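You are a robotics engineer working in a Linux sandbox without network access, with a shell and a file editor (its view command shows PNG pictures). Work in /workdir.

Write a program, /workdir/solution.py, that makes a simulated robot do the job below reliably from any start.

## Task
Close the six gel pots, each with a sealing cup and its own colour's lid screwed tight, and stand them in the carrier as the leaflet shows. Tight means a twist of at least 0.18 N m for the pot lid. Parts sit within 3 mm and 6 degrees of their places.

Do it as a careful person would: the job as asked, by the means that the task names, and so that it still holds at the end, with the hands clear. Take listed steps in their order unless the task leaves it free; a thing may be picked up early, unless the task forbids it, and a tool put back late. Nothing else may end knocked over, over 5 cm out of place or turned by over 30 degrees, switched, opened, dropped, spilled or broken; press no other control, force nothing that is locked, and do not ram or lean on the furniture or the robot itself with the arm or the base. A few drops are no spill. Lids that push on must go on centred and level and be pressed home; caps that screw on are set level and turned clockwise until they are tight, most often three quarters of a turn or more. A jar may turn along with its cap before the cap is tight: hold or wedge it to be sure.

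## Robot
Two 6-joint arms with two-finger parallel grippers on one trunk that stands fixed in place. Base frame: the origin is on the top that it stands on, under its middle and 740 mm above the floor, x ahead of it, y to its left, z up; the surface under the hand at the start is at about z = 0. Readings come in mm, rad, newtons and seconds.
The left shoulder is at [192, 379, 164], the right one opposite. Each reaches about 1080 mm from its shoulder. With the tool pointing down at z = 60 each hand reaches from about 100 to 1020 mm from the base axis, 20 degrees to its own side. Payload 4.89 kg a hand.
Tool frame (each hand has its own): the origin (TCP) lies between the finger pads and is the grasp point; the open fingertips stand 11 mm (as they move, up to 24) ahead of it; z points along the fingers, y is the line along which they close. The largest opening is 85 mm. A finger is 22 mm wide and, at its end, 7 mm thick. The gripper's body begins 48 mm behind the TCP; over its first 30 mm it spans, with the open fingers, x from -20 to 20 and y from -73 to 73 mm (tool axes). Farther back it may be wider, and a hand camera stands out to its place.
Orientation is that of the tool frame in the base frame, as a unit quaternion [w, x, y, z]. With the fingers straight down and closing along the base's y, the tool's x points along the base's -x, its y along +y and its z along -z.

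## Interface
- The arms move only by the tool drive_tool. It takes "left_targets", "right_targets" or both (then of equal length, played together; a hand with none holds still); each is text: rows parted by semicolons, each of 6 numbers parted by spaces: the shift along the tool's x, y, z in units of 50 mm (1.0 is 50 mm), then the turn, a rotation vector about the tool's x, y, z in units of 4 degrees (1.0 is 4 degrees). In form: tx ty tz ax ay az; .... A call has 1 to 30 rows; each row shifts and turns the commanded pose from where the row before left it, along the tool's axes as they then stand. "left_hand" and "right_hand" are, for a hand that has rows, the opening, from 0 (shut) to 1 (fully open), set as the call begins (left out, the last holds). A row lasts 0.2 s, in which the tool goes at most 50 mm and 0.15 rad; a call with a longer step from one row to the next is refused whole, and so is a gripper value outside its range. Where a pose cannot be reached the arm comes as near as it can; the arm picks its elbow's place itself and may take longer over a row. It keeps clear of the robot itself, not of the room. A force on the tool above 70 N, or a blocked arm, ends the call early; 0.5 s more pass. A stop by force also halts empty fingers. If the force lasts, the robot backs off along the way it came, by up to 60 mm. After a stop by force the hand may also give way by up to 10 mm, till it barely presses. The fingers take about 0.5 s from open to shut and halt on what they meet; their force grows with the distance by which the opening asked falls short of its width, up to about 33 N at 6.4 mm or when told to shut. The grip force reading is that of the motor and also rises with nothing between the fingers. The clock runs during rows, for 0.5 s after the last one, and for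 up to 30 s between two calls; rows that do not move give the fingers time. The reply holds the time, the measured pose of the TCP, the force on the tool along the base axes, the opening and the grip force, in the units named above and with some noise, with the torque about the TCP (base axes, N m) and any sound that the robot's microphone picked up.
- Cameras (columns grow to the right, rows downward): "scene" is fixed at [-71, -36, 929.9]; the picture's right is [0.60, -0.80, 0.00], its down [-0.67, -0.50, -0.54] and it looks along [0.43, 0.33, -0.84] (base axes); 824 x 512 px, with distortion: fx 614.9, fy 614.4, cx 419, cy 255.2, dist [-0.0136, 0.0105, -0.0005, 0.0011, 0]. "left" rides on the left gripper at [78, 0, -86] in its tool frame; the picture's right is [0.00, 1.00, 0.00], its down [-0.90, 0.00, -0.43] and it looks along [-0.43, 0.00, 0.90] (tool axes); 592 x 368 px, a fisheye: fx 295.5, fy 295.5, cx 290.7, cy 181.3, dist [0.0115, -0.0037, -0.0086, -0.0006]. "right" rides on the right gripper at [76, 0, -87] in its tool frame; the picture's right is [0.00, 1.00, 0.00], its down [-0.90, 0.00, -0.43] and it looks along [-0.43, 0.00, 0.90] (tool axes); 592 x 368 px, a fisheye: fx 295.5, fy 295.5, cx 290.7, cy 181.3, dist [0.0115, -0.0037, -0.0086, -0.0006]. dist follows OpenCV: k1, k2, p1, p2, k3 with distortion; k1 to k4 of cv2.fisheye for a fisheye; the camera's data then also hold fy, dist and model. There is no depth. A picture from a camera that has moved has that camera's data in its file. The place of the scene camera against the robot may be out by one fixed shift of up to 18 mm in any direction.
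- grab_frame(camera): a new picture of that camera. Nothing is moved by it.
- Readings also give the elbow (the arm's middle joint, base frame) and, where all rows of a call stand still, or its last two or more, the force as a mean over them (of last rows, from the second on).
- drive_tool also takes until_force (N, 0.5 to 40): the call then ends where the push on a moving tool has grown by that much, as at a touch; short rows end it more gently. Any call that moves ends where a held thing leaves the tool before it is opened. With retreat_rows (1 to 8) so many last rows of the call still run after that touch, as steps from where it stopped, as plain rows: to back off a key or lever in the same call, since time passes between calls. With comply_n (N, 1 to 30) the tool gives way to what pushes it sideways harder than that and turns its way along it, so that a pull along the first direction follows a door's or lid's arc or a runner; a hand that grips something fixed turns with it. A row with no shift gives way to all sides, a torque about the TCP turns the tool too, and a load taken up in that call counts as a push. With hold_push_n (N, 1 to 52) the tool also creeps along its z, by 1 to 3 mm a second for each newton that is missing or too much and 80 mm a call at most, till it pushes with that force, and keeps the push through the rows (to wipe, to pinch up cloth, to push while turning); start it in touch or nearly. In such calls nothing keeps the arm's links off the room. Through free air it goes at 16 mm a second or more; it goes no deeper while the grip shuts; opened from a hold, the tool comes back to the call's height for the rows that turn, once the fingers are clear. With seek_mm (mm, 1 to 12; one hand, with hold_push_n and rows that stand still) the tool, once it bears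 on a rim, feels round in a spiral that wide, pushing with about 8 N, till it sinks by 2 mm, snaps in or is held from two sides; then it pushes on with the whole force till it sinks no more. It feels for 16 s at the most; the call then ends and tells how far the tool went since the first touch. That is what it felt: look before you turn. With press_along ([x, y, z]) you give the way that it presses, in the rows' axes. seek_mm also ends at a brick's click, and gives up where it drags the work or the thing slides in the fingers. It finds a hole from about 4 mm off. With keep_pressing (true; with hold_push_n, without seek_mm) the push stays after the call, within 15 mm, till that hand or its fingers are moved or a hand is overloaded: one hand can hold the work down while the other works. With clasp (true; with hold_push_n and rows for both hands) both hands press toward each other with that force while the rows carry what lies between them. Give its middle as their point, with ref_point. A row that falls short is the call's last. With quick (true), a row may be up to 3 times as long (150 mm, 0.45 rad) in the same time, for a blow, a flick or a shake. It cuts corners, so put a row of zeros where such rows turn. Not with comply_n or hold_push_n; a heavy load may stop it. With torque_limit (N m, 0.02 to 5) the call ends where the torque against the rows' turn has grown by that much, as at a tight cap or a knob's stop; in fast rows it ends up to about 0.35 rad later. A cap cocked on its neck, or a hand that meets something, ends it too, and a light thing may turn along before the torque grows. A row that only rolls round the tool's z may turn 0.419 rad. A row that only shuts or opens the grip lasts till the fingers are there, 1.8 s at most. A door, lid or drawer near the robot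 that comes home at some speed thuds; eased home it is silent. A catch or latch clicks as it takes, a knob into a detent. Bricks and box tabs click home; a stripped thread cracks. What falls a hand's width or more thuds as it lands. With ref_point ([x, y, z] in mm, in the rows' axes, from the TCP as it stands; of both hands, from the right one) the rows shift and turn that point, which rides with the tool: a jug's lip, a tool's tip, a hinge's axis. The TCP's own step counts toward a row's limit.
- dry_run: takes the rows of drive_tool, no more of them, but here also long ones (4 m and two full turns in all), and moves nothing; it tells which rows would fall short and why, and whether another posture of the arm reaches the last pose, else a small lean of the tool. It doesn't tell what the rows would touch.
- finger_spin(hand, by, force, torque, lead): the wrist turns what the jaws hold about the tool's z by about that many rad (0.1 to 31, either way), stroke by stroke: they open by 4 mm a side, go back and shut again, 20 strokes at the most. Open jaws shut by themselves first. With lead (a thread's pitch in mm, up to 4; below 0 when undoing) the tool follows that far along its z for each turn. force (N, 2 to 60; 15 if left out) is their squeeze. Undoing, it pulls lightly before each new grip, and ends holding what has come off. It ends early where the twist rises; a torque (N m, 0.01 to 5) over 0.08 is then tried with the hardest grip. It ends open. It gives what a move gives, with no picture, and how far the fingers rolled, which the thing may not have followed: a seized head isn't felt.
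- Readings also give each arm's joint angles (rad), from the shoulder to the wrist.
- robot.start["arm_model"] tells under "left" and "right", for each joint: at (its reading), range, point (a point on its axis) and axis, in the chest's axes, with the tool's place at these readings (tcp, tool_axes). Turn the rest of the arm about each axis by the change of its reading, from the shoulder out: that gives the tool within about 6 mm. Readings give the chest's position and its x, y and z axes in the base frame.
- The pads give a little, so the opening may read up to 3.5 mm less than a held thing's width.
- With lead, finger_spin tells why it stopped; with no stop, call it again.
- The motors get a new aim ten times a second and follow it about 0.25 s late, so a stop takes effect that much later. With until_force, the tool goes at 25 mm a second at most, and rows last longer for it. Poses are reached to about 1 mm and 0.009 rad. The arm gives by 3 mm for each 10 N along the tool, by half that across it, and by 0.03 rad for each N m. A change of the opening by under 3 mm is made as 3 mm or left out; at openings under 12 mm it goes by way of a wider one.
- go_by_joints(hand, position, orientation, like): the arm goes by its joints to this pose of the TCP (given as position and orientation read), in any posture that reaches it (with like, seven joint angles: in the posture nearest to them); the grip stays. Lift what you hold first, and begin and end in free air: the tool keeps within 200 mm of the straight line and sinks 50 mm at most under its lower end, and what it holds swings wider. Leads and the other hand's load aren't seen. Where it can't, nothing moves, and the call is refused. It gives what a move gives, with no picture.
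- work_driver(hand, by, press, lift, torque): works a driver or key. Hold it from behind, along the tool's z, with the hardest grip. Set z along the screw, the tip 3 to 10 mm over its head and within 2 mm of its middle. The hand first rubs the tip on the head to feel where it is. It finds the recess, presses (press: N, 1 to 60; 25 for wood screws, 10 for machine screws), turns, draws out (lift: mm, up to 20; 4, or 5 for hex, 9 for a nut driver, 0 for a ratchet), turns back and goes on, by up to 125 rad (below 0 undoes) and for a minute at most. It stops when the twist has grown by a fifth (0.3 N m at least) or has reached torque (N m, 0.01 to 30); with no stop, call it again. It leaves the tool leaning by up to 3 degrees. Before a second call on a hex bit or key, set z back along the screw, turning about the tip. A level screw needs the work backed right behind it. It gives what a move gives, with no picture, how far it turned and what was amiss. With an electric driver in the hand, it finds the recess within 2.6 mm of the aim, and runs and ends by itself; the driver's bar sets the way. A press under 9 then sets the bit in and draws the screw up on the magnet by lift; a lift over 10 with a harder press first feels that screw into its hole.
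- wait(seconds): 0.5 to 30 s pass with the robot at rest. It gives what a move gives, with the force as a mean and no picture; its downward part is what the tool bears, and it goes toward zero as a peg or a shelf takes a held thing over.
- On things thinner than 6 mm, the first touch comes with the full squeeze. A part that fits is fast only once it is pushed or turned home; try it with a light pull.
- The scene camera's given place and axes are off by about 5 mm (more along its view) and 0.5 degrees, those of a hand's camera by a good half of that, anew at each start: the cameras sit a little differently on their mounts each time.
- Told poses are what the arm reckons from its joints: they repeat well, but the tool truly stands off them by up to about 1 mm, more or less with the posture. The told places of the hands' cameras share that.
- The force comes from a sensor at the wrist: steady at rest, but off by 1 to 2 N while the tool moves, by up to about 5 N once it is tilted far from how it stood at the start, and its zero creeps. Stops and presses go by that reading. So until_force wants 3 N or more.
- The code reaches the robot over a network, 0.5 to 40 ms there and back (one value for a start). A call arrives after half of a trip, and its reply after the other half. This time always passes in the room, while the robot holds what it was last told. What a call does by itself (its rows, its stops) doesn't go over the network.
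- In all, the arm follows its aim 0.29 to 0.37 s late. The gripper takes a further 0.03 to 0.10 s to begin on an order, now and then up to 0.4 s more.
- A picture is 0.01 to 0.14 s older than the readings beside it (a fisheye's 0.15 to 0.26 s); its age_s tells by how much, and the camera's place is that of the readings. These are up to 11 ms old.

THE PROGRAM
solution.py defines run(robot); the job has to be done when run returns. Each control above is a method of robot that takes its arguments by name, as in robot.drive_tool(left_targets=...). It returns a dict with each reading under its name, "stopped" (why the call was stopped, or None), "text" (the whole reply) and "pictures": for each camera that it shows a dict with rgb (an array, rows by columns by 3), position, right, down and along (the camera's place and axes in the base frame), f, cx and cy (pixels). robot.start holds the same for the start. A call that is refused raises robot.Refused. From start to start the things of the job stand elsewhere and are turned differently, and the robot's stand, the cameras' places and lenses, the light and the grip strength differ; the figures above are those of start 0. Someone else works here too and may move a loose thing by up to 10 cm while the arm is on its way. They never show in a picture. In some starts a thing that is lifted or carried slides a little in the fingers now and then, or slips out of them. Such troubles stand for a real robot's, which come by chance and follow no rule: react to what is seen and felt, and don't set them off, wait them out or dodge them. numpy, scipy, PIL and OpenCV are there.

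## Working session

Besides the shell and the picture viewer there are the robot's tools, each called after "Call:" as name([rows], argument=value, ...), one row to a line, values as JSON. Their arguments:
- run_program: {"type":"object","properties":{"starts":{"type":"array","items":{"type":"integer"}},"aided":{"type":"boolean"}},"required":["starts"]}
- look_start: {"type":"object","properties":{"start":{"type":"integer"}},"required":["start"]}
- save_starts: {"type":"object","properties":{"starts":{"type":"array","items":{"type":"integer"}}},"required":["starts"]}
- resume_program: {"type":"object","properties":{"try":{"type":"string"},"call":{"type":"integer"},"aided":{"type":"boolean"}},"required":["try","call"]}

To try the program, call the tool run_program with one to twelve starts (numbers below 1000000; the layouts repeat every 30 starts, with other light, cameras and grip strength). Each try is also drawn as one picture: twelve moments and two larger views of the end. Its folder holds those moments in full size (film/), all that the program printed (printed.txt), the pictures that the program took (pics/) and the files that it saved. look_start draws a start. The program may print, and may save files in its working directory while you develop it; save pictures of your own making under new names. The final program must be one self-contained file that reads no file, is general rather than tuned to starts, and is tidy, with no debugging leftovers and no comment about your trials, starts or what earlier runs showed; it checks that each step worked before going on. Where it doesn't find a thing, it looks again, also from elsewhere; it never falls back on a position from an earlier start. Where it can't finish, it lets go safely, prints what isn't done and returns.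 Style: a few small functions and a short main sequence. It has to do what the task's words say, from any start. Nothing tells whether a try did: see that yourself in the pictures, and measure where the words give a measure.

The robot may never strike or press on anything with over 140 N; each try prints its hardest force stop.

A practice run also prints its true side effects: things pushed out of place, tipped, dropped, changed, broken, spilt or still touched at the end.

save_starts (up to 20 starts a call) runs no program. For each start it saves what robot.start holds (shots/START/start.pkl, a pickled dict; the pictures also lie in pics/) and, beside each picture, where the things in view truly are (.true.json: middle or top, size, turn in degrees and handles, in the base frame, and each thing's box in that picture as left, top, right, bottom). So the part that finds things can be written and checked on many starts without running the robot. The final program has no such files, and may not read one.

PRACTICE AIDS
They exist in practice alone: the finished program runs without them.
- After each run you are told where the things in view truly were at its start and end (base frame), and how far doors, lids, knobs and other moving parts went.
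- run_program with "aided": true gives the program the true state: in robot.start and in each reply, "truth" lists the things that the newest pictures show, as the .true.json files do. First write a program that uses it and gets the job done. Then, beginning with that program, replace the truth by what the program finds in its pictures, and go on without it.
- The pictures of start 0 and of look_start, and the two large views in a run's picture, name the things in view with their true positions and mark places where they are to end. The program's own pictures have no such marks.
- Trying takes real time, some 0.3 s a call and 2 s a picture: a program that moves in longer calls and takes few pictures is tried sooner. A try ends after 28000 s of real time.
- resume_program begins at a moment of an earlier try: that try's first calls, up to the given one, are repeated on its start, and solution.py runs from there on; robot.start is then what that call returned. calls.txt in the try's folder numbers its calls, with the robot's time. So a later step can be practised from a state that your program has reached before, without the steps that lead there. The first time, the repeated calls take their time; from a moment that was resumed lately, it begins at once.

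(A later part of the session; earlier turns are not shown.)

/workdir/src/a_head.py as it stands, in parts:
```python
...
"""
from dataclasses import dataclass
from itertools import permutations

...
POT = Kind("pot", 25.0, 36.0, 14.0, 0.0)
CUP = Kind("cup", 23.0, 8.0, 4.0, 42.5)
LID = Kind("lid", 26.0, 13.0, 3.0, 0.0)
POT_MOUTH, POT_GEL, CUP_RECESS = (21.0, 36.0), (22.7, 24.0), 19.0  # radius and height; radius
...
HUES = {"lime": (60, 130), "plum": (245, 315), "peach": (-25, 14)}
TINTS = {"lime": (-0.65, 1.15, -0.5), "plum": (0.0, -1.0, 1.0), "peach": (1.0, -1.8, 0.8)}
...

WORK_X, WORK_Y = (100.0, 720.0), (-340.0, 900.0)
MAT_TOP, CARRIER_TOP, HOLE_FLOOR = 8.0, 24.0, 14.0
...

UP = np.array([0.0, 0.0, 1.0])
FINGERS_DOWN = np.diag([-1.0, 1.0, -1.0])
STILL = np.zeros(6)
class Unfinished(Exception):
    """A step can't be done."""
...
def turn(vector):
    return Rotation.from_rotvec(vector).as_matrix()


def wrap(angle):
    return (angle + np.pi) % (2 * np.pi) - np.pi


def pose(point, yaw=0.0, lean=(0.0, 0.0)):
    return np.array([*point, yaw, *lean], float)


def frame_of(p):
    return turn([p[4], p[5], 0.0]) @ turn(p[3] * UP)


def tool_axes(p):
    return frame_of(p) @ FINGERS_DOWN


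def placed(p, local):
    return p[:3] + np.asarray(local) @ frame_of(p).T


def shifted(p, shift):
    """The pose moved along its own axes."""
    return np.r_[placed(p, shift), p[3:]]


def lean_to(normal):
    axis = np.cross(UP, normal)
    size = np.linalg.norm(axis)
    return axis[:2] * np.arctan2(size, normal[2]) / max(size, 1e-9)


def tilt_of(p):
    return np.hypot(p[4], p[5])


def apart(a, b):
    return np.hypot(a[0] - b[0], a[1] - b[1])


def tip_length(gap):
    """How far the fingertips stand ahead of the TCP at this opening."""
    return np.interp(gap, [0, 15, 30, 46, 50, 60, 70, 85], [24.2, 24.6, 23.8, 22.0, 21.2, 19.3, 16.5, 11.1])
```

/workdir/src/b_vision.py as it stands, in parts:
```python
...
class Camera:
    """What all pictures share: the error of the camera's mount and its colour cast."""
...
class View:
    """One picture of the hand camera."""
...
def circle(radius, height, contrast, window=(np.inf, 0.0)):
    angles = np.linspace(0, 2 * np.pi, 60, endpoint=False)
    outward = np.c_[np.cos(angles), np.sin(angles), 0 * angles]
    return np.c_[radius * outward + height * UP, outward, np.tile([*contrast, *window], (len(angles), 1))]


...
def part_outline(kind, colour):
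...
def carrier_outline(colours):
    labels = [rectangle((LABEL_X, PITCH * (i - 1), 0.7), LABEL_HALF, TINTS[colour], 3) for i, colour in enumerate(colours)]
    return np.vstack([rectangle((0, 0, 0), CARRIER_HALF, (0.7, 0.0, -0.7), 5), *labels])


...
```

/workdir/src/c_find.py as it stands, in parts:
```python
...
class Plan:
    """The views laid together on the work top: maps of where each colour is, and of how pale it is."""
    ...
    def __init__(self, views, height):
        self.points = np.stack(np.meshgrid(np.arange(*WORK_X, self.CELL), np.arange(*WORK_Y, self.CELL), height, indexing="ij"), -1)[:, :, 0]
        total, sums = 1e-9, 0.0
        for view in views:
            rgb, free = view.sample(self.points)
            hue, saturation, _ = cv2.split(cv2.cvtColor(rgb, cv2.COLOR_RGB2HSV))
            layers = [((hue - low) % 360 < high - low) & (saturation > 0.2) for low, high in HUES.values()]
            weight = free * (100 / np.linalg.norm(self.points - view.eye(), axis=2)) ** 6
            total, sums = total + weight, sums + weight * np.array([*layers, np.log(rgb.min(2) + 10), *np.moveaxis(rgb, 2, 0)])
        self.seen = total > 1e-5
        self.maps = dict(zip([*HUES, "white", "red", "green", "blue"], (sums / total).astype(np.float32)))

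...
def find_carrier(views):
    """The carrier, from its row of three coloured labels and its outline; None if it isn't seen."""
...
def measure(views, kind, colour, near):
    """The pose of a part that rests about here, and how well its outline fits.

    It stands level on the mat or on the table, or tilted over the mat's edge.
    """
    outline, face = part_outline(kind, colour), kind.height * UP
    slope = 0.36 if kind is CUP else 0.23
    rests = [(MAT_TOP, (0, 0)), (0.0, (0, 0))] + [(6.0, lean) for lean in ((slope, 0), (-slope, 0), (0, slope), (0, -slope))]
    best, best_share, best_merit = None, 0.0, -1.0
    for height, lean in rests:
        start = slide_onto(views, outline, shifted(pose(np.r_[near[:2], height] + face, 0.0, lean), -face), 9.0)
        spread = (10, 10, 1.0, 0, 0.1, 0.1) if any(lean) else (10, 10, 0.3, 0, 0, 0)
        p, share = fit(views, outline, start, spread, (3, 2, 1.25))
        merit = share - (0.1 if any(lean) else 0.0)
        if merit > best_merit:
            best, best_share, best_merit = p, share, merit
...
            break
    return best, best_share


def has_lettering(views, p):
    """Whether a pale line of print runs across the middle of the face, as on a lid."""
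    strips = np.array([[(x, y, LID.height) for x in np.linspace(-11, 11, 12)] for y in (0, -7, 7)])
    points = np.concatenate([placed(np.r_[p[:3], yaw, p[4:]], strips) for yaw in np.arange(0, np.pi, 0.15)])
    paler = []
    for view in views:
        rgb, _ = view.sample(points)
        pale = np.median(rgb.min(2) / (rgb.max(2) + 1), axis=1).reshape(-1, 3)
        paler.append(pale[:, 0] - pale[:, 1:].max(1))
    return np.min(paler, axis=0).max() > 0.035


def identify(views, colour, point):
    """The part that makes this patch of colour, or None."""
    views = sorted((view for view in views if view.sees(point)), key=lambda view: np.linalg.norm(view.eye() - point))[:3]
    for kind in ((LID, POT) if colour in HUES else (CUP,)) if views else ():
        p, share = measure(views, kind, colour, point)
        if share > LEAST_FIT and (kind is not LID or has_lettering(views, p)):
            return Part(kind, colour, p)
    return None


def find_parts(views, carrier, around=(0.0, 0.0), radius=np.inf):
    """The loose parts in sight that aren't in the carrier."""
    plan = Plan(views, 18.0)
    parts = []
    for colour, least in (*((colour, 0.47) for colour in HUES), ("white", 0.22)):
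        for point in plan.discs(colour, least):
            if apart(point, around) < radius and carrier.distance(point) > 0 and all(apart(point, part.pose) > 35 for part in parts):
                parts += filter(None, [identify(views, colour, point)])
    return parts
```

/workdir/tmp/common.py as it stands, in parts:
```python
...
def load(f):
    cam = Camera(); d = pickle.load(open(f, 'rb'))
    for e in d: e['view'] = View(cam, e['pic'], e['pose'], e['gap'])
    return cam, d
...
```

```bash
cd /workdir; python - <<'E'
s=open('src/c_find.py').read()
s=s.replace("        if share > 0.88:\n","        if share > 0.88 or height == 0 and best_share < 0.3:\n")
s=s.replace("share > kind.least_fit and -5 < p[2] < MAT_TOP + 5 and (kind is not LID or has_lettering(views, p) > 0.06)","share > LEAST_FIT and (kind is not LID or has_lettering(views, p))")
s=s.replace("np.min(paler, axis=0).max()","np.min(paler, axis=0).max() > 0.035").replace("(colour, 0.3) for colour","(colour, 0.47) for colour").replace('("white", 0.2)','("white", 0.22)')
open('src/c_find.py','w').write(s)
s=open('src/a_head.py').read()
s=s.replace("    least_fit: float  # the share of its outline that has to lie on edges\n","").replace(", 0.68)",")").replace(", 0.62)",")").replace(", 0.72)",")")
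s=s.replace("WOOD_HUES = (18, 52)\n","LEAST_FIT = 0.58  # the share of a part's outline that has to lie on edges\n")
s=s.replace("UP = np.array","TRAVEL_HEIGHT = 106.0\nTIGHT_TORQUE = 0.18  # N m\n\nUP = np.array",1)
open('src/a_head.py','w').write(s)
s=open('src/c_find.py').read()
s=s.replace("(*HUES.values(), WOOD_HUES)","HUES.values()").replace('"wood", ','')
open('src/c_find.py','w').write(s)
E
cat > src/d_hand.py <<'E'
# ---------------------------------------------------------------- motion

class Hand:
    """One arm with its gripper and camera, and its latest readings."""

    def __init__(self, robot, side):
        self.robot, self.side, self.camera = robot, side, Camera()
        self.base = np.array(robot.start["arm_model"][side]["point"][0][:2], float) + robot.start["chest position"][:2]
        self.read(robot.start)

    def read(self, reply):
        def reading(name):
            return np.array(reply[f"{self.side}_{name}"], float)

        self.stopped = reply.get("stopped") or ""
        self.gap, self.force, self.joints = float(reading("finger_gap")), reading("ft_force"), reading("joint angles")
        axes = Rotation.from_quat(np.roll(reading("orientation"), -1)).as_matrix()
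        lean = lean_to(-axes[:, 2])
        upright = turn([*lean, 0.0]).T @ axes @ FINGERS_DOWN
        wound = self.joints[-1] - self.joints[0]
        self.pose = pose(reading("position"), wound + wrap(np.arctan2(upright[1, 0], upright[0, 0]) - wound), lean)
        self.reply = reply  # DEBUG

    def polar(self, point):
        """Distance and bearing of a point from the arm's base."""
        x, y = point[:2] - self.base
        return np.hypot(x, y), np.arctan2(y, x)

    def at_polar(self, distance, bearing):
        return self.base + distance * np.array([np.cos(bearing), np.sin(bearing)])

    def between(self, a, b, shares):
        """Poses from a to b, on a way that bends round the arm's base."""
        return [np.r_[self.at_polar(*np.multiply(self.polar(a), 1 - share) + np.multiply(self.polar(b), share)),
                      (a + share * (b - a))[2:]] for share in shares]

    def rows(self, stops, step, swing=0.14):
        """Steps in the tool's own axes that lead through these poses."""
        rows, last = [], self.pose
        for stop in stops:
            length = 8 * np.linalg.norm(np.diff(self.between(last, stop, np.linspace(0, 1, 9)), axis=0)[:, :3], axis=1).max()
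            angle = abs(stop[3] - last[3]) + np.linalg.norm(stop[4:] - last[4:])
            way = self.between(last, stop, np.linspace(0, 1, 2 + int(max(length / step, angle / swing))))
            for a, b in zip(way, way[1:]):
                back = tool_axes(a).T
                rows.append(np.r_[back @ (b[:3] - a[:3]), Rotation.from_matrix(back @ tool_axes(b)).as_rotvec()])
            last = stop
        return rows

    def targets(self, rows):
        units = np.repeat([50.0, np.radians(4)], 3)
        return {f"{self.side}_targets": "; ".join(" ".join(f"{value:.5f}" for value in row / units) for row in rows)}

    def drive(self, rows, gap=None, **options):
        if gap is not None:
            options[f"{self.side}_hand"] = gap / 85
        for first in range(0, len(rows), 30):
            self.read(self.robot.drive_tool(**self.targets(rows[first:first + 30]), **options))
            if self.stopped:
                break

    def move(self, *stops, gap=None, step=40.0):
        self.drive(self.rows(stops, step) + [STILL], gap)

    def feel(self, goal, force=4.0, step=2.0):
        """Move slowly to the goal, or as far as a touch."""
        self.drive(self.rows([goal], step), until_force=force)

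    def nudge(self, shift, **options):
        """Shift the commanded pose, which under load isn't the measured one."""
        self.drive([np.r_[shift @ tool_axes(self.pose), 0, 0, 0], STILL, STILL], **options)

    def set_gap(self, gap):
        self.drive([STILL], gap)

    def travel(self, goal, gap=None):
        """Go to the goal over the tops of the parts, keeping to the robot's side of the leaflet."""
        stops = [self.pose.copy(), goal.copy()]
        for stop in stops:
            stop[2] = max(stop[2], TRAVEL_HEIGHT)
        if apart(*stops) > 130:
            stops[1:1] = [np.r_[LANE_X, stop[1:]] for stop in stops if stop[0] > LANE_X]
        self.move(*stops, goal, gap=gap)

    def reaches(self, *stops):
        return "fall short" not in self.robot.dry_run(**self.targets(self.rows(stops, 110.0, 0.6)))["text"]

    def look(self):
        reply = self.robot.grab_frame(camera=self.side)
        self.read(reply)
        return View(self.camera, reply["pictures"][self.side], self.pose, self.gap)

    def look_from(self, p, gap=None):
        self.travel(p, gap)
        return self.look()


E
sed -i 's/^TRAVEL_HEIGHT = 106.0/TRAVEL_HEIGHT, LANE_X = 106.0, 465.0/' src/a_head.py
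python - <<'E'
import pickle
s=pickle.load(open('/workdir/shots/0/start.pkl','rb')); print(s.keys()); print(s['arm_model']['left'], s['chest position'], s.get('stopped'))
E
grep -h -o "stopped in row[^/]*" runs/01[1-4]*/printed.txt | cut -c1-200 | sed 's/row [0-9]*/row N/' | sort | uniq -c; grep -h "stop " runs/01[2-4]*/printed.txt | cut -c1-190 | sed -n 1,40p
```

```text
dict_keys(['stopped', 'text', 'clock', 'left_position', 'left_orientation', 'left_ft_force', 'left_ft_torque', 'left_finger_gap', 'left_finger_force', 'left_joint angles', 'left_elbow', 'right_position', 'right_orientation', 'right_ft_force', 'right_ft_torque', 'right_finger_gap', 'right_finger_force', 'right_joint angles', 'right_elbow', 'chest position', 'chest axes', 'pictures', 'arm_model'])
{'at': [-1.26868, 0.13003, 0.0, 1.55264, 1.6832, 1.57027, -1.26903], 'range': [[-2.96706, 2.96706], [-1.65806, 1.95477], [0.0, 0.0], [0.03491, 2.86234], [-1.15192, 4.76475], [-2.96706, 2.96706], [-3.05433, 3.05433]], 'point': [[60.0, 420.0, 0.0], [191.7, 378.9, 0.0], [191.7, 378.9, 0.0], [83.1, 470.5, 421.5], [199.0, 842.4, 377.7], [320.2, 804.6, 377.7], [350.1, 900.1, 277.7]], 'axis': [[0.0, 0.0, -1.0], [-0.9547, 0.2976, 0.0], [0.0, 0.0, 0.0], [-0.9547, 0.2976, 0.0], [0.9547, -0.2976, 0.0], [0.2976, 0.9547, 0.0005], [-0.0007, -0.0003, 1.0]], 'slides': [False, False, False, False, False, False, False], 'tcp': [350.2, 900.1, 135.7], 'tool_axes': [[-1.0, 0.0004, -0.0007], [0.0004, 1.0, 0.0003], [0.0007, 0.0003, -1.0]]} [-0.1, -0.0, 164.1] None
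      2 stopped in row N (left hand): the force on the tool changed by as much as was asked; the commanded pose now lies on the row's line, as far along as the tool got
      1 stopped in row N (left hand): the held thing left the tool; the commanded pose is now the measured one
      2 stopped in row N (left hand): the torque grew by the amount asked; the commanded pose is now the measured one
back left t 107.1 p [338.1 300.5  83.5] e [  0.03  -0.11 150.09] gap 36.5 gf 0.0 F [0.8 0.7 0.8] T [-0.08, 0.14, 0.0] stop None
touch left t 108.8 p [338.8 301.   79.6] e [  0.     0.   150.09] gap 36.5 gf 0.0 F [1.  0.8 1.3] T [-0.11, 0.14, 0.01] stop stopped in row 6 (left hand): the force on the tool changed by as
press left t 111.2 p [340.2 301.7  77.1] e [ -0.11  -0.03 150.09] gap 41.6 gf 13.5 F [-4.   2.8 35.6] T [0.02, 0.08, 0.0] stop None
turn left t 113.1 p [341.3 301.2  78.1] e [ -0.06   0.1  119.74] gap 35.5 gf 9.0 F [-2.7  1.6 41.6] T [-0.07, 0.29, -0.01] stop None
turn left t 115.8 p [341.6 300.5  75.1] e [-0.32 -0.   89.84] gap 46.4 gf 23.4 F [-5.5 -1.3 48. ] T [-0.11, 0.23, -0.01] stop None
turn left t 117.7 p [341.3 300.3  77.9] e [-0.36  0.07 59.9 ] gap 34.8 gf 9.3 F [-4.5 -3.9 43.3] T [-0.1, 0.37, -0.02] stop None
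turn left t 119.6 p [340.5 299.8  77.1] e [-0.5  -0.1  30.02] gap 37.2 gf 12.4 F [-5.8 -3.4 48.6] T [-0.17, 0.36, 0.01] stop None
turn left t 121.5 p [340.  300.6  77.5] e [-0.69 -0.23  0.12] gap 33.6 gf 3.0 F [-3.6 -2.6 37.5] T [-0.43, 0.22, -0.01] stop None
turn left t 123.4 p [340.3 300.6  75.2] e [ -0.69  -0.07 -30.02] gap 43.1 gf 11.8 F [-5.6 -1.9 36.2] T [-0.29, 0.38, 0.0] stop None
turn left t 125.3 p [339.9 300.8  76.6] e [ -0.35  -0.07 -60.1 ] gap 35.9 gf 9.1 F [-5.5  0.2 42.3] T [-0.22, 0.6, -0.02] stop None
turn left t 127.7 p [340.  300.9  73.8] e [ -0.24  -0.08 -89.84] gap 46.0 gf 11.5 F [-5.  0. 34.] T [-0.08, 0.43, 0.01] stop None
turn left t 129.6 p [340.4 301.1  75.9] e [  -0.31   -0.08 -120.1 ] gap 37.6 gf 9.3 F [-4.9 -0.7 39.7] T [0.05, 0.45, -0.05] stop None
turn left t 131.6 p [340.4 301.4  75.9] e [  -0.22    0.06 -149.87] gap 36.9 gf 10.1 F [-6.1 -1.  42.1] T [-0.02, 0.37, 0.16] stop None
turn left t 132.7 p [341.6 301.4  77. ] e [  -0.27   -0.18 -156.57] gap 33.2 gf 0.2 F [0.5 0.5 7.6] T [-0.13, 0.11, -0.11] stop stopped in row 3 (left hand): the torque grew by the amount as
more 40 left t 135.3 p [342.7 301.2  74.9] e [  -0.32    0.26 -168.18] gap 35.9 gf 10.2 F [-2.1 -0.4 35.6] T [-0.09, 0.23, -0.01] stop None
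more 50 left t 136.3 p [343.4 300.6  70.9] e [  -0.45    0.14 -172.43] gap 44.8 gf 21.8 F [-2.6  1.6 47.7] T [0.09, 0.29, 0.1] stop None
up left t 138.8 p [340.9 300.8  77.1] e [  -0.45    0.14 -172.78] gap 33.2 gf 0.0 F [0.3 0.4 4.1] T [-0.05, 0.13, -0.03] stop stopped in row 4 (left hand): the held thing left the tool; the 
touch left t 142.9 p [339.2 300.7  77.3] e [  -0.34    0.02 -172.78] gap 35.5 gf 0.1 F [ 0.7 -0.1  1.6] T [0.02, 0.1, 0.01] stop stopped in row 10 (left hand): the force on the tool changed 
undo 20 left t 146.2 p [340.4 300.2  77. ] e [  -0.26    0.51 -161.  ] gap 34.0 gf 4.4 F [-0.9  0.1 19.5] T [-0.05, 0.18, 0.0] stop None
undo 28 left t 149.1 p [341.5 300.1  76.7] e [  -0.32    0.56 -149.26] gap 34.0 gf 4.9 F [-1.6  0.4 28. ] T [0.13, 0.23, -0.23] stop None
undo 36 left t 151.9 p [341.6 300.3  76.6] e [  -0.32    0.74 -137.04] gap 34.4 gf 6.2 F [-0.9 -0.9 34.4] T [-0.03, 0.38, -0.07] stop None
undo 44 left t 155.6 p [341.6 300.6  77. ] e [  -0.19    0.62 -124.87] gap 30.8 gf 15.1 F [-7.3  2.1 47.7] T [-0.1, 0.3, -0.1] stop None
undo 50 left t 159.7 p [342.1 300.4  76.2] e [  -0.22    0.7  -113.  ] gap 36.5 gf 13.9 F [-3.7  0.5 48.3] T [-0.08, 0.59, 0.01] stop None
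```

```bash
cd /workdir; cut -c1-200 runs/007_start0/printed.txt | grep -v truth | head -20
cat > src/e_pick.py <<'E'
# ---------------------------------------------------------------- finding and taking parts

@dataclass
class Bench:
    """The working hand and what is known of the things on the work top."""
    hand: Hand
    carrier: Carrier = None
    parts: list = field(default_factory=list)
    surveys: int = 0


@dataclass
class Load:
    """A part in the fingers: its foot in the hand's upright axes, from the TCP."""
    part: Part
    offset: np.ndarray


def look_around(bench):
    """Pictures of the whole work top, from other places each time."""
    shift = 45 * np.array([(0, 0), (0.5, 1), (-0.3, -1), (1, -0.4), (0, 1.8), (0, -2.5)][bench.surveys % 6])
    bench.surveys += 1
    places = [(430, 640), (300, 640), (430, 330), (310, 220), (430, -20), (290, -20)]
    if bench.hand.pose[1] < 300:
        places.reverse()
    return [bench.hand.look_from(pose((*(place + shift), 280.0))) for place in places]


def survey(bench, views=None):
    bench.hand.travel(pose((*bench.hand.pose[:2], 200.0), bench.hand.pose[3], bench.hand.pose[4:]), gap=85)
    bench.parts = find_parts(views or look_around(bench), bench.carrier)
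    log("survey", [sum(part.kind is kind for part in bench.parts) for kind in (POT, CUP, LID)])  # DEBUG


def locate_carrier(bench):
    for _ in range(3):
        views = look_around(bench)
        grey = Plan(views, MAT_TOP).grey()
        bench.hand.camera.gains = bench.hand.camera.gains * grey.mean() / grey
        bench.carrier = find_carrier(views)
        if bench.carrier:
            return views
    raise Unfinished("the carrier wasn't found")


def calibrate(bench):
    """Find the error of the camera's mount from views of the carrier, with the wrist turned both ways."""
    hand = bench.hand
    for _ in range(3):
        around = locate_carrier(bench)
        x, y = bench.carrier.pose[:2]
        views = [hand.look_from(pose((x + dx, y + dy, z), np.radians(yaw))) for dx, dy, z, yaw in
                 ((30, 0, 150, 0), (5, -30, 150, -90), (5, 0, 90, -90), (-5, 0, 90, 0), (5, 0, 90, 90), (5, 30, 150, 90))]
        bench.carrier.pose, share = fit(views, carrier_outline(bench.carrier.colours), bench.carrier.pose, (20, 20, 0, 0.2, 0, 0),
                                        (8, 5, 3, 2, 1.25), mount_spread=(4, 4, 6, 0.01, 0.01, 0.01))
        log("calib", bench.carrier.pose[:4], share, hand.camera.mount[:3], hand.camera.mount[3:] * 100)  # DEBUG
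        if share > 0.7:
            return survey(bench, around)
        hand.camera.mount = np.zeros(6)
    raise Unfinished("the camera couldn't be calibrated on the carrier")


def needs_lean(hand, point):
    return hand.polar(point)[0] < 265


def leaning_out(point, bearing, angle):
    """A pose whose wrist leans away from the arm's base: so the arm reaches what lies close to it."""
    return pose(point, bearing, angle * np.array([-np.sin(bearing), np.cos(bearing)]))


def viewpoints(hand, point):
    """Two poses from which the camera sees this place at a slant, from either side."""
    distance, bearing = hand.polar(point)
    if needs_lean(hand, point):
        centre = shifted(leaning_out((*point[:2], 30.0), bearing, 0.45), (0, 0, 120))
    else:
        centre = pose((*hand.at_polar(max(distance - 45, 275), bearing), 150.0))
        centre[0] = min(centre[0], LANE_X + 50)
    return [np.r_[centre[:2] + side * np.array([-np.sin(bearing), np.cos(bearing)]), centre[2:]] for side in (45, -45)]


def inspect(bench, guess):
    """Look closely where a part was last seen; returns it as it is now, if it is there, and the views."""
    views = [bench.hand.look_from(p, gap=85) for p in viewpoints(bench.hand, guess.pose)]
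    found = find_parts(views, bench.carrier, guess.pose, 115)
    bench.parts = found + [part for part in bench.parts if part is not guess and all(apart(part.pose, new.pose) > 35 for new in found)]
    same = [part for part in found if str(part) == str(guess) and apart(part.pose, guess.pose) < 25]
    return (same[0] if same else None), views


def room_at(bench, points, ignore=None):
    """How far these points are from the nearest other thing, seen from above."""
    gaps = [np.linalg.norm(points[..., :2] - part.pose[:2], axis=-1) - part.kind.radius for part in bench.parts if part is not ignore]
    return np.min([bench.carrier.distance(points), *gaps], axis=0)


def opening_for(kind):
    return 2 * kind.radius + 11


def grip_pose(part, attitude):
    """Where the TCP holds this part, with the tool turned and leaning like the given pose."""
    kind, slant = part.kind, tilt_of(attitude)
    floor = MAT_TOP if part.pose[2] > MAT_TOP / 4 else 0.0
    bite = min(kind.height - kind.tip_height, 4.0 if kind is CUP else 8.0)
    contact = placed(part.pose, (0, 0, kind.tip_height + bite))
    sideways = 5.0 if slant > 0.1 else 0.0
    bite = min(bite, (contact[2] - floor - 1.5 - (11 - sideways) * np.sin(slant)) / np.cos(slant))
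    return shifted(np.r_[contact, attitude[3:]], (-sideways, 0, tip_length(2 * kind.radius) - bite))


def plan_grip(bench, part, spoiled):
    """The turn and lean of the tool that leave the fingers the most room; spoiled turns met something before."""
    hand, half = bench.hand, opening_for(part.kind) / 2 + 8
    corners = np.array([(x, y, 0) for x in (-11, 0, 11) for y in (-half, half)])

    def cost(attitude):
        room = room_at(bench, placed(attitude, corners), part).min()
        slope = abs(frame_of(attitude)[:2, 1] @ frame_of(part.pose)[:2, 2])
        return max(12 - room, 0) + 35 * slope + 2 * abs(attitude[3]) + 20 * tilt_of(attitude) + sum(
            10 * max(0.7 - abs(attitude[3] - yaw), 0) for yaw in spoiled)

    distance, bearing = hand.polar(part.pose)
    attitudes = [pose(part.pose[:3], yaw) for yaw in np.radians(np.arange(-90, 91, 7.5)) if distance > 245]
    if distance < 290:
        attitudes += [leaning_out(part.pose[:3], bearing + swerve, angle)
                      for swerve in np.radians(np.arange(-30, 31, 15)) for angle in np.radians([14, 25, 34])]
    for attitude in sorted(attitudes, key=cost):
        grip = grip_pose(part, attitude)
        if hand.reaches(shifted(grip, (0, 0, 55)), shifted(grip, (0, 0, 25)), grip):
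            return attitude
    return None


def holds(hand, kind):
    return max(2 * kind.radius - 4, kind.squeeze + 1.2) < hand.gap < 2 * kind.radius + 3


def grasp(bench, part, views, attitude):
    """Check the part once more from just above, then take it. Returns the load, or None."""
    hand, kind = bench.hand, part.kind
    last = hand.look_from(shifted(grip_pose(part, attitude), (0, 0, 50)), gap=opening_for(kind))
    part.pose, _ = measure([*views, last], kind, part.colour, part.pose)
    _, share = fit([last], part_outline(kind, part.colour), part.pose, (0.7, 0.7, 0.5, 0, 0, 0), (2, 1.25), slack=1.8)
    log("grasp", part, part.pose[:3], np.degrees(part.pose[4:]), "att", np.degrees(attitude[3:]), share, truth(hand, part.pose))  # DEBUG
    if share < 0.5:
        return None
    grip = grip_pose(part, attitude)
    hand.feel(shifted(grip, (0, 0, 8)), 5.0, 4.0)
    if not hand.stopped:
        hand.feel(grip, 5.0)
    if hand.pose[2] < grip[2] + 1.5:
        hand.set_gap(kind.squeeze)
    load = Load(part, (part.pose[:3] - hand.pose[:3]) @ frame_of(hand.pose) * (1, 0, 1))
    if not holds(hand, kind):
        log("  missed", hand.pose[:3] - grip[:3], hand.gap, hand.stopped[:70])  # DEBUG
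        hand.set_gap(opening_for(kind))
        load = None
    else:  # DEBUG
        record("gripped", hand, load)  # DEBUG
    hand.move(shifted(hand.pose, (0, 0, 12)), shifted(hand.pose, (0, 0, 45)), step=15.0)
    return load


def let_go(hand, kind):
    hand.set_gap(opening_for(kind))
    hand.move(shifted(hand.pose, (0, 0, 12)), shifted(hand.pose, (0, 0, 45)), step=15.0)


def set_down(bench, load, lean):
    """Stand the load on a free stretch of mat beside the carrier, with the tool leaning as given."""
    hand = bench.hand
    spots = placed(bench.carrier.pose, [(x, side * y, 0) for x in range(-30, 91, 15) for y in range(180, 301, 15) for side in (1, -1)])
    spots = spots[[not needs_lean(hand, spot - (15, 0, 0)) for spot in spots]]
    merit = np.minimum(room_at(bench, spots, load.part), 55) - 0.01 * np.linalg.norm(spots - hand.pose[:3], axis=1)
    foot = pose((*spots[merit.argmax()][:2], MAT_TOP), hand.pose[3], lean)
    goal = shifted(foot, -load.offset)
    hand.travel(goal + (0, 0, 45, 0, 0, 0))
    if holds(hand, load.part.kind):
        hand.feel(goal - (0, 0, 10, 0, 0, 0), 4.0, 2.5)
        load.part.pose = pose((*foot[:2], MAT_TOP))
    log("  set down", load.part, foot[:2], hand.pose[:3] - goal[:3], hand.gap)  # DEBUG
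    let_go(hand, load.part.kind)


def pick(bench, kind, colours):
    """Take a loose part of this kind and one of these colours, so that it sits level in the fingers."""
    hand, spoiled, surveys = bench.hand, [], 0
    for _ in range(14):
        choice = [part for part in bench.parts if part.kind is kind and part.colour in colours]
        if not choice:
            surveys += 1
            if surveys > 4:
                break
            survey(bench)
            continue
        part, views = inspect(bench, min(choice, key=lambda part: (tilt_of(part.pose) > 0.05 or needs_lean(hand, part.pose),
                                                                   apart(part.pose, bench.carrier.pose))))
        attitude = plan_grip(bench, part, spoiled) if part else None
        if attitude is None:
            log("  not there or out of reach", part)  # DEBUG
            continue
        load = grasp(bench, part, views, attitude)
        if load is None:
            spoiled.append(attitude[3])
        elif tilt_of(part.pose) > 0.05 or tilt_of(attitude) > 0.05:
            set_down(bench, load, np.clip(attitude[4:] - part.pose[4:], -0.55, 0.55))
        else:
            bench.parts = [other for other in bench.parts if other is not part]
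            return load
    raise Unfinished(f"no {' or '.join(sorted(colours))} {kind.name} could be found and taken")


E
cat > src/f_job.py <<'E'
# ---------------------------------------------------------------- putting together

@dataclass
class Place:
    """A hole of the carrier and how far its pot has got."""
    row: int
    colour: str
    done: Kind = None

    def __str__(self):
        return f"{self.colour} pot in the {('far', 'near')[self.row]} row"


def seat_outline(kind, colour):
    """What a part of this kind is set on, with the hole's floor as its origin."""
    if kind is POT:
        return circle(HOLE_RADIUS, CARRIER_TOP - HOLE_FLOOR - 2, (-0.5, -0.4, -0.1))
    outline = part_outline(POT if kind is CUP else CUP, colour)
    outline[:, 2] += 0.0 if kind is CUP else SEATS[CUP]
    return outline


def sight_seat(bench, place, kind, offset=STILL[:3]):
    """Look at the place from just beyond it. Returns the view and the middle of the hole's floor under the seat, or None."""
    hand, carrier = bench.hand, bench.carrier
    hole = carrier.hole(place.row, place.colour)
    view = hand.look_from(pose((hole[0] + 42, hole[1], TRAVEL_HEIGHT)))
    moved, share = fit([view], carrier_outline(carrier.colours), carrier.pose, (2, 2, 0, 0.015, 0, 0), (4, 2, 1.25), slack=1.5)
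    if share < 0.45:
        log("  carrier lost", share)  # DEBUG
        return view, None
    carrier.pose = moved
    hole, outline = carrier.hole(place.row, place.colour), seat_outline(kind, place.colour)
    seat, seat_share = fit([view], outline, pose(hole), (1.5, 1.5, 0, 0, 0, 0), (3, 2, 1.25), slack=1.5)
    log("  seat", place, seat[:2], "-hole", seat[:2] - hole[:2], "shares", share, seat_share, truth(hand, seat))  # DEBUG
    return view, (seat[:3] if seat_share > 0.5 and apart(seat, hole) < 3.5 else None)


def offset_in_hand(hand, view, load):
    """Where the part sits in the fingers now; None if it has slid too far to be set straight."""
    outline = part_outline(load.part.kind, load.part.colour)
    expected = shifted(hand.pose, load.offset)
    p, share = fit([view], outline, expected, (1.5, 1.0, 0.5, 0, 0, 0), (3, 2, 1.25), slack=1.5)
    q, share2 = fit([view], outline, expected, (5, 1.0, 5, 0, 0.1, 0.1), (3, 2, 1.25), slack=1.5)  # DEBUG
    log("  in hand", p[:3] - expected[:3], share, "free", q[:3] - expected[:3], np.degrees(q[4:] - expected[4:]), share2)  # DEBUG
    record("arrived", hand, load, view)  # DEBUG
    return load.offset


def lower_onto(hand, goal, depth):
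    """Lower the load to where it is seated, feeling for the way in if it bears on the rim. True if it got there."""
    for above in (depth + 14, depth + 7, depth + 3):
        hand.move(goal + (0, 0, above, 0, 0, 0), step=20.0)
    hand.feel(goal - (0, 0, 4, 0, 0, 0), 4.0, 1.5)
    log("  lowered", hand.pose[:3] - goal[:3], hand.force, hand.stopped[27:70])  # DEBUG
    if hand.pose[2] > goal[2] + depth / 2:
        hand.drive([STILL] * 3, hold_push_n=9, seek_mm=4)
        log("  sought", hand.pose[:3] - goal[:3], hand.force, hand.stopped[27:70])  # DEBUG
    return hand.pose[2] < goal[2] + depth / 2


def bring(bench, kind, places):
    """Fetch a part and set it on one of these places. Returns that place and its middle; the fingers still hold on."""
    hand = bench.hand
    for _ in range(8):
        load = pick(bench, kind, {"white"} if kind is CUP else {place.colour for place in places})
        place = next(place for place in places if load.part.colour in ("white", place.colour))
        view, seat = sight_seat(bench, place, kind)
        if not holds(hand, kind):
            log("  DROPPED", hand.pose[:3], hand.gap)  # DEBUG
            survey(bench)
            continue
        offset = offset_in_hand(hand, view, load)
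        if seat is not None and offset is not None:
            goal = shifted(pose(seat + SEATS[kind] * UP), -offset)
            if lower_onto(hand, goal, DEPTHS[kind]) and holds(hand, kind):
                return place, seat
            hand.move(hand.pose + (0, 0, 25, 0, 0, 0), step=15.0)
        bench.parts.append(load.part)
        set_down(bench, load, (0.0, 0.0))
        if seat is None:
            locate_carrier(bench)
    raise Unfinished(f"a {kind.name} wouldn't go onto its place")


def press(hand, force, rest):
    """Bear down with this force. The hand gives way sideways, so that the carrier stays put; rest is the reading in free air."""
    for _ in range(10):
        felt = hand.force - rest
        if felt[2] > force - 2 or hand.stopped and felt[2] > 3:
            break
        hand.nudge(np.r_[0.15 * felt[:2], -np.clip((force - felt[2]) / 3.3, 1.0, 3.5)])
    return hand.force[2] - rest[2]


def stand_pot(bench, places):
    place, _ = bring(bench, POT, places)
    let_go(bench.hand, POT)
    return place


def seal_pot(bench, places):
    """Set a cup into a pot and push it home with the fingertips on its flange."""
    hand = bench.hand
    place, seat = bring(bench, CUP, places)
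    hand.set_gap(opening_for(CUP))
    gap = CUP_RECESS + CUP.radius - 7
    home = pose(seat + (SEATS[CUP] + CUP.height + tip_length(gap)) * UP)
    hand.move(hand.pose + (0, 0, 14, 0, 0, 0), step=10.0)
    hand.move(home + (0, 0, 9, 0, 0, 0), gap=gap)
    rest = hand.force
    hand.feel(home - (0, 0, 3, 0, 0, 0), 3.0, 1.5)
    log("  cup touch", hand.pose[:3] - home[:3], hand.gap)  # DEBUG
    for force in (15, 24, 33, 42, 51):
        was_home = hand.pose[2] < home[2] + 1.2
        felt = press(hand, force, rest)
        log("    pressed", force, hand.force - rest, hand.pose[:3] - home[:3], hand.gap)  # DEBUG
        if was_home:
            break
    seated = hand.pose[2] < home[2] + 1.5
    hand.nudge((felt / 3 + 15) * UP)
    if not seated:
        raise Unfinished(f"the cup didn't go home in the {place}")
    return place


def twist(hand, grip, angle, push, torque, wedge=0.0):
    """Take the lid afresh, bear down and turn it clockwise. True if the twist rose to this torque."""
    hand.set_gap(opening_for(LID))
    start = np.r_[grip[:3], min(hand.pose[3] + angle, WRIST_SPAN - hand.joints[0]), 0, 0]
    hand.move(start + (0, 0, 3, 0, 0, 0))
    hand.move(start)
    hand.set_gap(LID.squeeze)
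    hand.drive([STILL, STILL])
    felt = press(hand, push, hand.force)
    if wedge:
        hand.nudge(wedge * np.array([np.cos(hand.joints[0]), -np.sin(hand.joints[0]), 0.0]))
    count = int(angle / TWIST_STEP)
    before = hand.pose.copy()  # DEBUG
    hand.drive([np.array([0, 0, LID_PITCH * TWIST_STEP / (2 * np.pi), 0, 0, TWIST_STEP])] * count, torque_limit=torque)
    log("    twist", round(felt), torque, "by", round(np.degrees(before[3] - hand.pose[3])), "at", hand.pose[:3] - grip[:3], hand.force, hand.reply["left_ft_torque"][2], hand.reply["left_finger_force"], hand.stopped[27:60], truth(hand, grip, True))  # DEBUG
    return "torque grew" in hand.stopped


def close_pot(bench, places):
    """Set a lid on a pot and screw it tight. Bearing down keeps the pot from turning along."""
    hand = bench.hand
    place, seat = bring(bench, LID, places)
    grip = pose(seat + (SEATS[LID] + tip_length(2 * LID.radius) - 2) * UP)
    twist(hand, grip, 4.2, 9, 0.12)
    tight = any(twist(hand, grip, 4.2, 24, 0.2) for _ in range(3))
    tight = any(twist(hand, grip, 0.9, push, torque, wedge) for push, torque, wedge in ((26, 0.27, 0), (28, 0.27, 2.5), (28, 0.23, 3.5)))
    let_go(hand, LID)
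    if not tight:
        raise Unfinished(f"the lid of the {place} didn't get tight")
    return place


def run(robot):
    places = [Place(row, colour) for colour in HUES for row in (0, 1)]
    Hand(robot, "right").travel(pose((380.0, -440.0, 330.0)))
    bench = Bench(Hand(robot, "left"))
    try:
        calibrate(bench)
        for kind, step in ((POT, stand_pot), (CUP, seal_pot), (LID, close_pot)):
            while waiting := [place for place in places if place.done is not kind]:
                step(bench, waiting).done = kind
    except (Unfinished, robot.Refused) as trouble:
        print("Not done:", trouble)
    bench.hand.set_gap(70)
    bench.hand.travel(pose((400.0, 300.0, 200.0)))
    bench.hand.look()
    dump()  # DEBUG
E
python - <<'E'
s=open('/workdir/src/a_head.py').read()
s=s.replace("from dataclasses import dataclass\n","from dataclasses import dataclass, field\n")
s=s.replace("TRAVEL_HEIGHT, LANE_X","HOLE_RADIUS, LID_PITCH = 26.2, 3.0\nSEATS = {POT: 0.0, CUP: 29.0, LID: 31.0}  # the foot of each part over the hole's floor; of the lid, before it is turned\nDEPTHS = {POT: 10.0, CUP: 10.0, LID: 6.0}  # how far each part goes in or over\nWRIST_SPAN, TWIST_STEP = 2.7, 0.14\nTRAVEL_HEIGHT, LANE_X",1)
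open('/workdir/src/a_head.py','w').write(s)
E
cat > src/z_debug.txt <<'E'


import pickle, time
np.set_printoptions(precision=1, suppress=True, linewidth=200)
RECORDS = []
def log(*a):
    with open("log.txt", "a") as f: print(*[round(float(x), 2) if isinstance(x, (float, np.floating)) else x for x in a], file=f)
def truth(hand, p, yaw=False):
    return " ".join("%s%s%s" % (t["name"][-3:], np.array(t["centre"]), ("y%d" % t["yaw"] if yaw else "") + ("t%d" % t["tilt"] if t["tilt"] else "")) for t in hand.reply.get("truth", []) if "centre" in t and apart(t["centre"], p) < 25)
def record(tag, hand, load, view=None):
    if view is not None:
        RECORDS.append(dict(tag=tag, pic=view.picture, pose=hand.pose.copy(), gap=hand.gap, mount=hand.camera.mount.copy(), gains=hand.camera.gains.copy(), kind=load.part.kind.name, colour=load.part.colour, offset=load.offset.copy(), truth=hand.reply.get("truth")))
def dump(): pickle.dump(RECORDS, open("held.pkl", "wb"))
E
cat > build.py <<'E'
import glob,sys
text=''.join(open(f).read() for f in sorted(glob.glob('/workdir/src/[a-y]_*.py')))
if 'final' in sys.argv: text=''.join(l for l in text.splitlines(True) if '# DEBUG' not in l)
else: text+=open('/workdir/src/z_debug.txt').read()
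compile(text,'solution','exec'); open('/workdir/solution.py','w').write(text); print(len(text.splitlines()),'lines')
E
python build.py
```

```text
touch left t 41.6 p [337.9 300.3  78.7] e [-0.11 -0.11  0.  ] gap 33.6 gf 0.1 F [1.  0.9 1.5] T [-0.11, 0.15, 0.02] stop stopped in row 7 (left hand): the force on the tool changed by as much as was a
push left t 42.9 p [337.9 300.3  78.5] e [-0.11 -0.11  0.  ] gap 33.6 gf 0.0 F [0.6 0.8 3.4] T [-0.14, 0.17, 0.02] stop None
push left t 44.1 p [338.  300.3  78.3] e [-0.23 -0.11 -0.11] gap 33.6 gf 0.4 F [-0.2  0.9  6.6] T [-0.19, 0.19, 0.0] stop None
push left t 45.4 p [338.  300.5  77.9] e [-0.46 -0.12 -0.11] gap 34.0 gf 1.0 F [ 0.4 -0.8  8.9] T [-0.26, 0.18, 0.01] stop None
push left t 46.7 p [338.2 300.3  77.9] e [-0.34  0.    0.  ] gap 34.0 gf 1.5 F [-1.4  0.4 10. ] T [-0.19, 0.18, 0.02] stop None
push left t 47.9 p [338.3 300.2  77.7] e [-0.23  0.    0.  ] gap 34.0 gf 1.4 F [-1.7  0.9 12.5] T [-0.18, 0.26, 0.03] stop None
push left t 49.2 p [338.3 300.1  77.5] e [-0.11  0.    0.  ] gap 34.0 gf 2.1 F [-2.7  0.  15.6] T [-0.1, 0.23, 0.02] stop None
push left t 51.1 p [338.9 300.4  76.9] e [-0.23 -0.23 -0.11] gap 30.8 gf 5.0 F [-0.7  1.4 15.8] T [-0.02, 0.17, 0.0] stop None
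push left t 52.3 p [338.9 300.5  76.9] e [-0.34 -0.34 -0.11] gap 30.8 gf 4.7 F [ 0.  -0.7 17.5] T [-0.02, 0.13, 0.0] stop None
push left t 53.6 p [338.9 300.6  76.4] e [-0.34 -0.34 -0.11] gap 30.8 gf 4.5 F [-0.6 -0.8 18.8] T [-0.01, 0.12, 0.0] stop None
push left t 54.8 p [339.  300.6  76.4] e [-0.34 -0.34 -0.11] gap 30.8 gf 5.1 F [-0.9 -0.6 19.9] T [-0.07, 0.14, 0.0] stop None
push left t 56.1 p [339.  300.8  76.2] e [-0.34 -0.34 -0.11] gap 30.8 gf 4.3 F [-1.5 -0.8 23.1] T [-0.04, 0.18, 0.0] stop None
push left t 57.4 p [339.2 300.8  75.8] e [-0.34 -0.34 -0.11] gap 30.8 gf 4.7 F [-2.6 -0.9 25.6] T [-0.04, 0.16, 0.01] stop None
push left t 58.6 p [339.4 301.1  74.6] e [-0.34 -0.34 -0.11] gap 30.8 gf 4.7 F [-2.3 -0.4 25.9] T [-0.07, 0.21, 0.01] stop None
push left t 59.9 p [339.5 301.1  74.4] e [-0.23 -0.34 -0.11] gap 30.8 gf 4.6 F [-3.7 -0.7 28.4] T [0.0, 0.24, 0.02] stop None
push left t 61.1 p [339.7 301.1  74.4] e [-0.23 -0.34 -0.11] gap 31.2 gf 4.8 F [-4.2 -0.7 31.4] T [0.0, 0.3, 0.0] stop None
push left t 62.4 p [339.8 301.1  74.3] e [-0.23 -0.34 -0.11] gap 31.2 gf 6.0 F [-5.4 -0.2 34.6] T [-0.06, 0.26, 0.0] stop None
at lid left t 68.1 p [375.1  50.4  33.5] e [0.   0.   0.46] gap 64.4 gf 0.1 F [0.9 0.7 0.9] T [-0.12, 0.14, 0.02] stop None
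closed left t 69.6 p [375.   50.4  33.5] e [0.   0.   0.46] gap 52.4 gf 32.0 F [0.9 0.7 0.8] T [-0.1, 0.15, 0.01] stop None
lifted left t 71.3 p [375.4  49.8  99.4] e [ 0.    0.   -0.11] gap 52.4 gf 32.4 F [ 1.1  0.6 -0.1] T [-0.07, 0.15, -0.01] stop None
885 lines
```

Call:
run_program(starts=[0], aided=true)

```text
start 0: the program crashed; ended at 7 s after 3 calls; force stops 0; side effects: none; picture: runs/018_start0/film.png
truly, at the start (base frame, mm): peach gel pot middle [475.0, 536.0, 26.0], turned -27.0 degrees; sealing cup middle [226.0, 482.0, 12.0], turned 17.0 degrees; peach gel pot middle [375.0, 550.0, 26.0], turned -90.0 degrees; sealing cup middle [285.0, 7.0, 12.0], turned -4.0 degrees; lime gel pot middle [493.0, 616.0, 26.0], turned 161.0 degrees; sealing cup middle [220.0, 566.0, 12.0], turned -21.0 degrees; lime gel pot middle [375.0, 480.0, 26.0], turned -115.0 degrees; sealing cup middle [292.0, -75.0, 9.0], turned -87.0 degrees; plum gel pot middle [539.0, 727.0, 18.0], turned 133.0 degrees; sealing cup middle [256.0, 645.0, 12.0], turned -155.0 degrees; plum gel pot middle [375.0, 620.0, 26.0], turned -65.0 degrees; sealing cup middle [206.0, 44.0, 12.0], turned -175.0 degrees; pot lid middle [450.0, 50.0, 15.0], turned -90.0 degrees; pot lid middle [375.0, -20.0, 15.0], turned -90.0 degrees; pot lid middle [489.0, 129.0, 15.0], turned -51.0 degrees; pot lid middle [375.0, 50.0, 15.0], turned -90.0 degrees
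truly, at the end (base frame, mm): peach gel pot middle [475.0, 536.0, 26.0], turned -27.0 degrees; sealing cup middle [226.0, 482.0, 12.0], turned 17.0 degrees; peach gel pot middle [375.0, 550.0, 26.0], turned -90.0 degrees; sealing cup middle [285.0, 7.0, 12.0], turned -4.0 degrees; lime gel pot middle [493.0, 616.0, 26.0], turned 161.0 degrees; sealing cup middle [220.0, 566.0, 12.0], turned -21.0 degrees; lime gel pot middle [375.0, 480.0, 26.0], turned -115.0 degrees; sealing cup middle [292.0, -75.0, 9.0], turned -87.0 degrees; plum gel pot middle [539.0, 727.0, 18.0], turned 133.0 degrees; sealing cup middle [256.0, 645.0, 12.0], turned -155.0 degrees; plum gel pot middle [375.0, 620.0, 26.0], turned -65.0 degrees; sealing cup middle [206.0, 44.0, 12.0], turned -175.0 degrees; pot lid middle [450.0, 50.0, 15.0], turned -90.0 degrees; pot lid middle [375.0, -20.0, 15.0], turned -90.0 degrees; pot lid middle [489.0, 129.0, 15.0], turned -51.0 degrees; pot lid middle [375.0, 50.0, 15.0], turned -90.0 degrees
Traceback (most recent call last):
  File "solution.py", line 863, in run
    calibrate(bench)
    ~~~~~~~~~^^^^^^^
  File "solution.py", line 535, in calibrate
    around = locate_carrier(bench)
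  File "solution.py", line 522, in locate_carrier
    views = look_around(bench)
  File "solution.py", line 511, in look_around
    return [bench.hand.look_from(pose((*(place + shift), 280.0))) for place in places]
            ~~~~~~~~~~~~~~~~~~~~^^^^^^^^^^^^^^^^^^^^^^^^^^^^^^^^^
  File "solution.py", line 483, in look_from
    return self.look()
           ~~~~~~~~~^^
  File "solution.py", line 478, in look
    self.read(reply)
    ~~~~~~~~~^^^^^^^
  File "solution.py", line 404, in read
    self.gap, self.force, self.joints = float(reading("finger_gap")), reading("ft_force"), reading("joint angles")
                                              ~~~~~~~^^^^^^^^^^^^^^
  File "solution.py", line 401, in reading
    return np.array(reply[f"{self.side}_{name}"], float)
                    ~~~~~^^^^^^^^^^^^^^^^^^^^^^^
KeyError: 'left_finger_gap'
```

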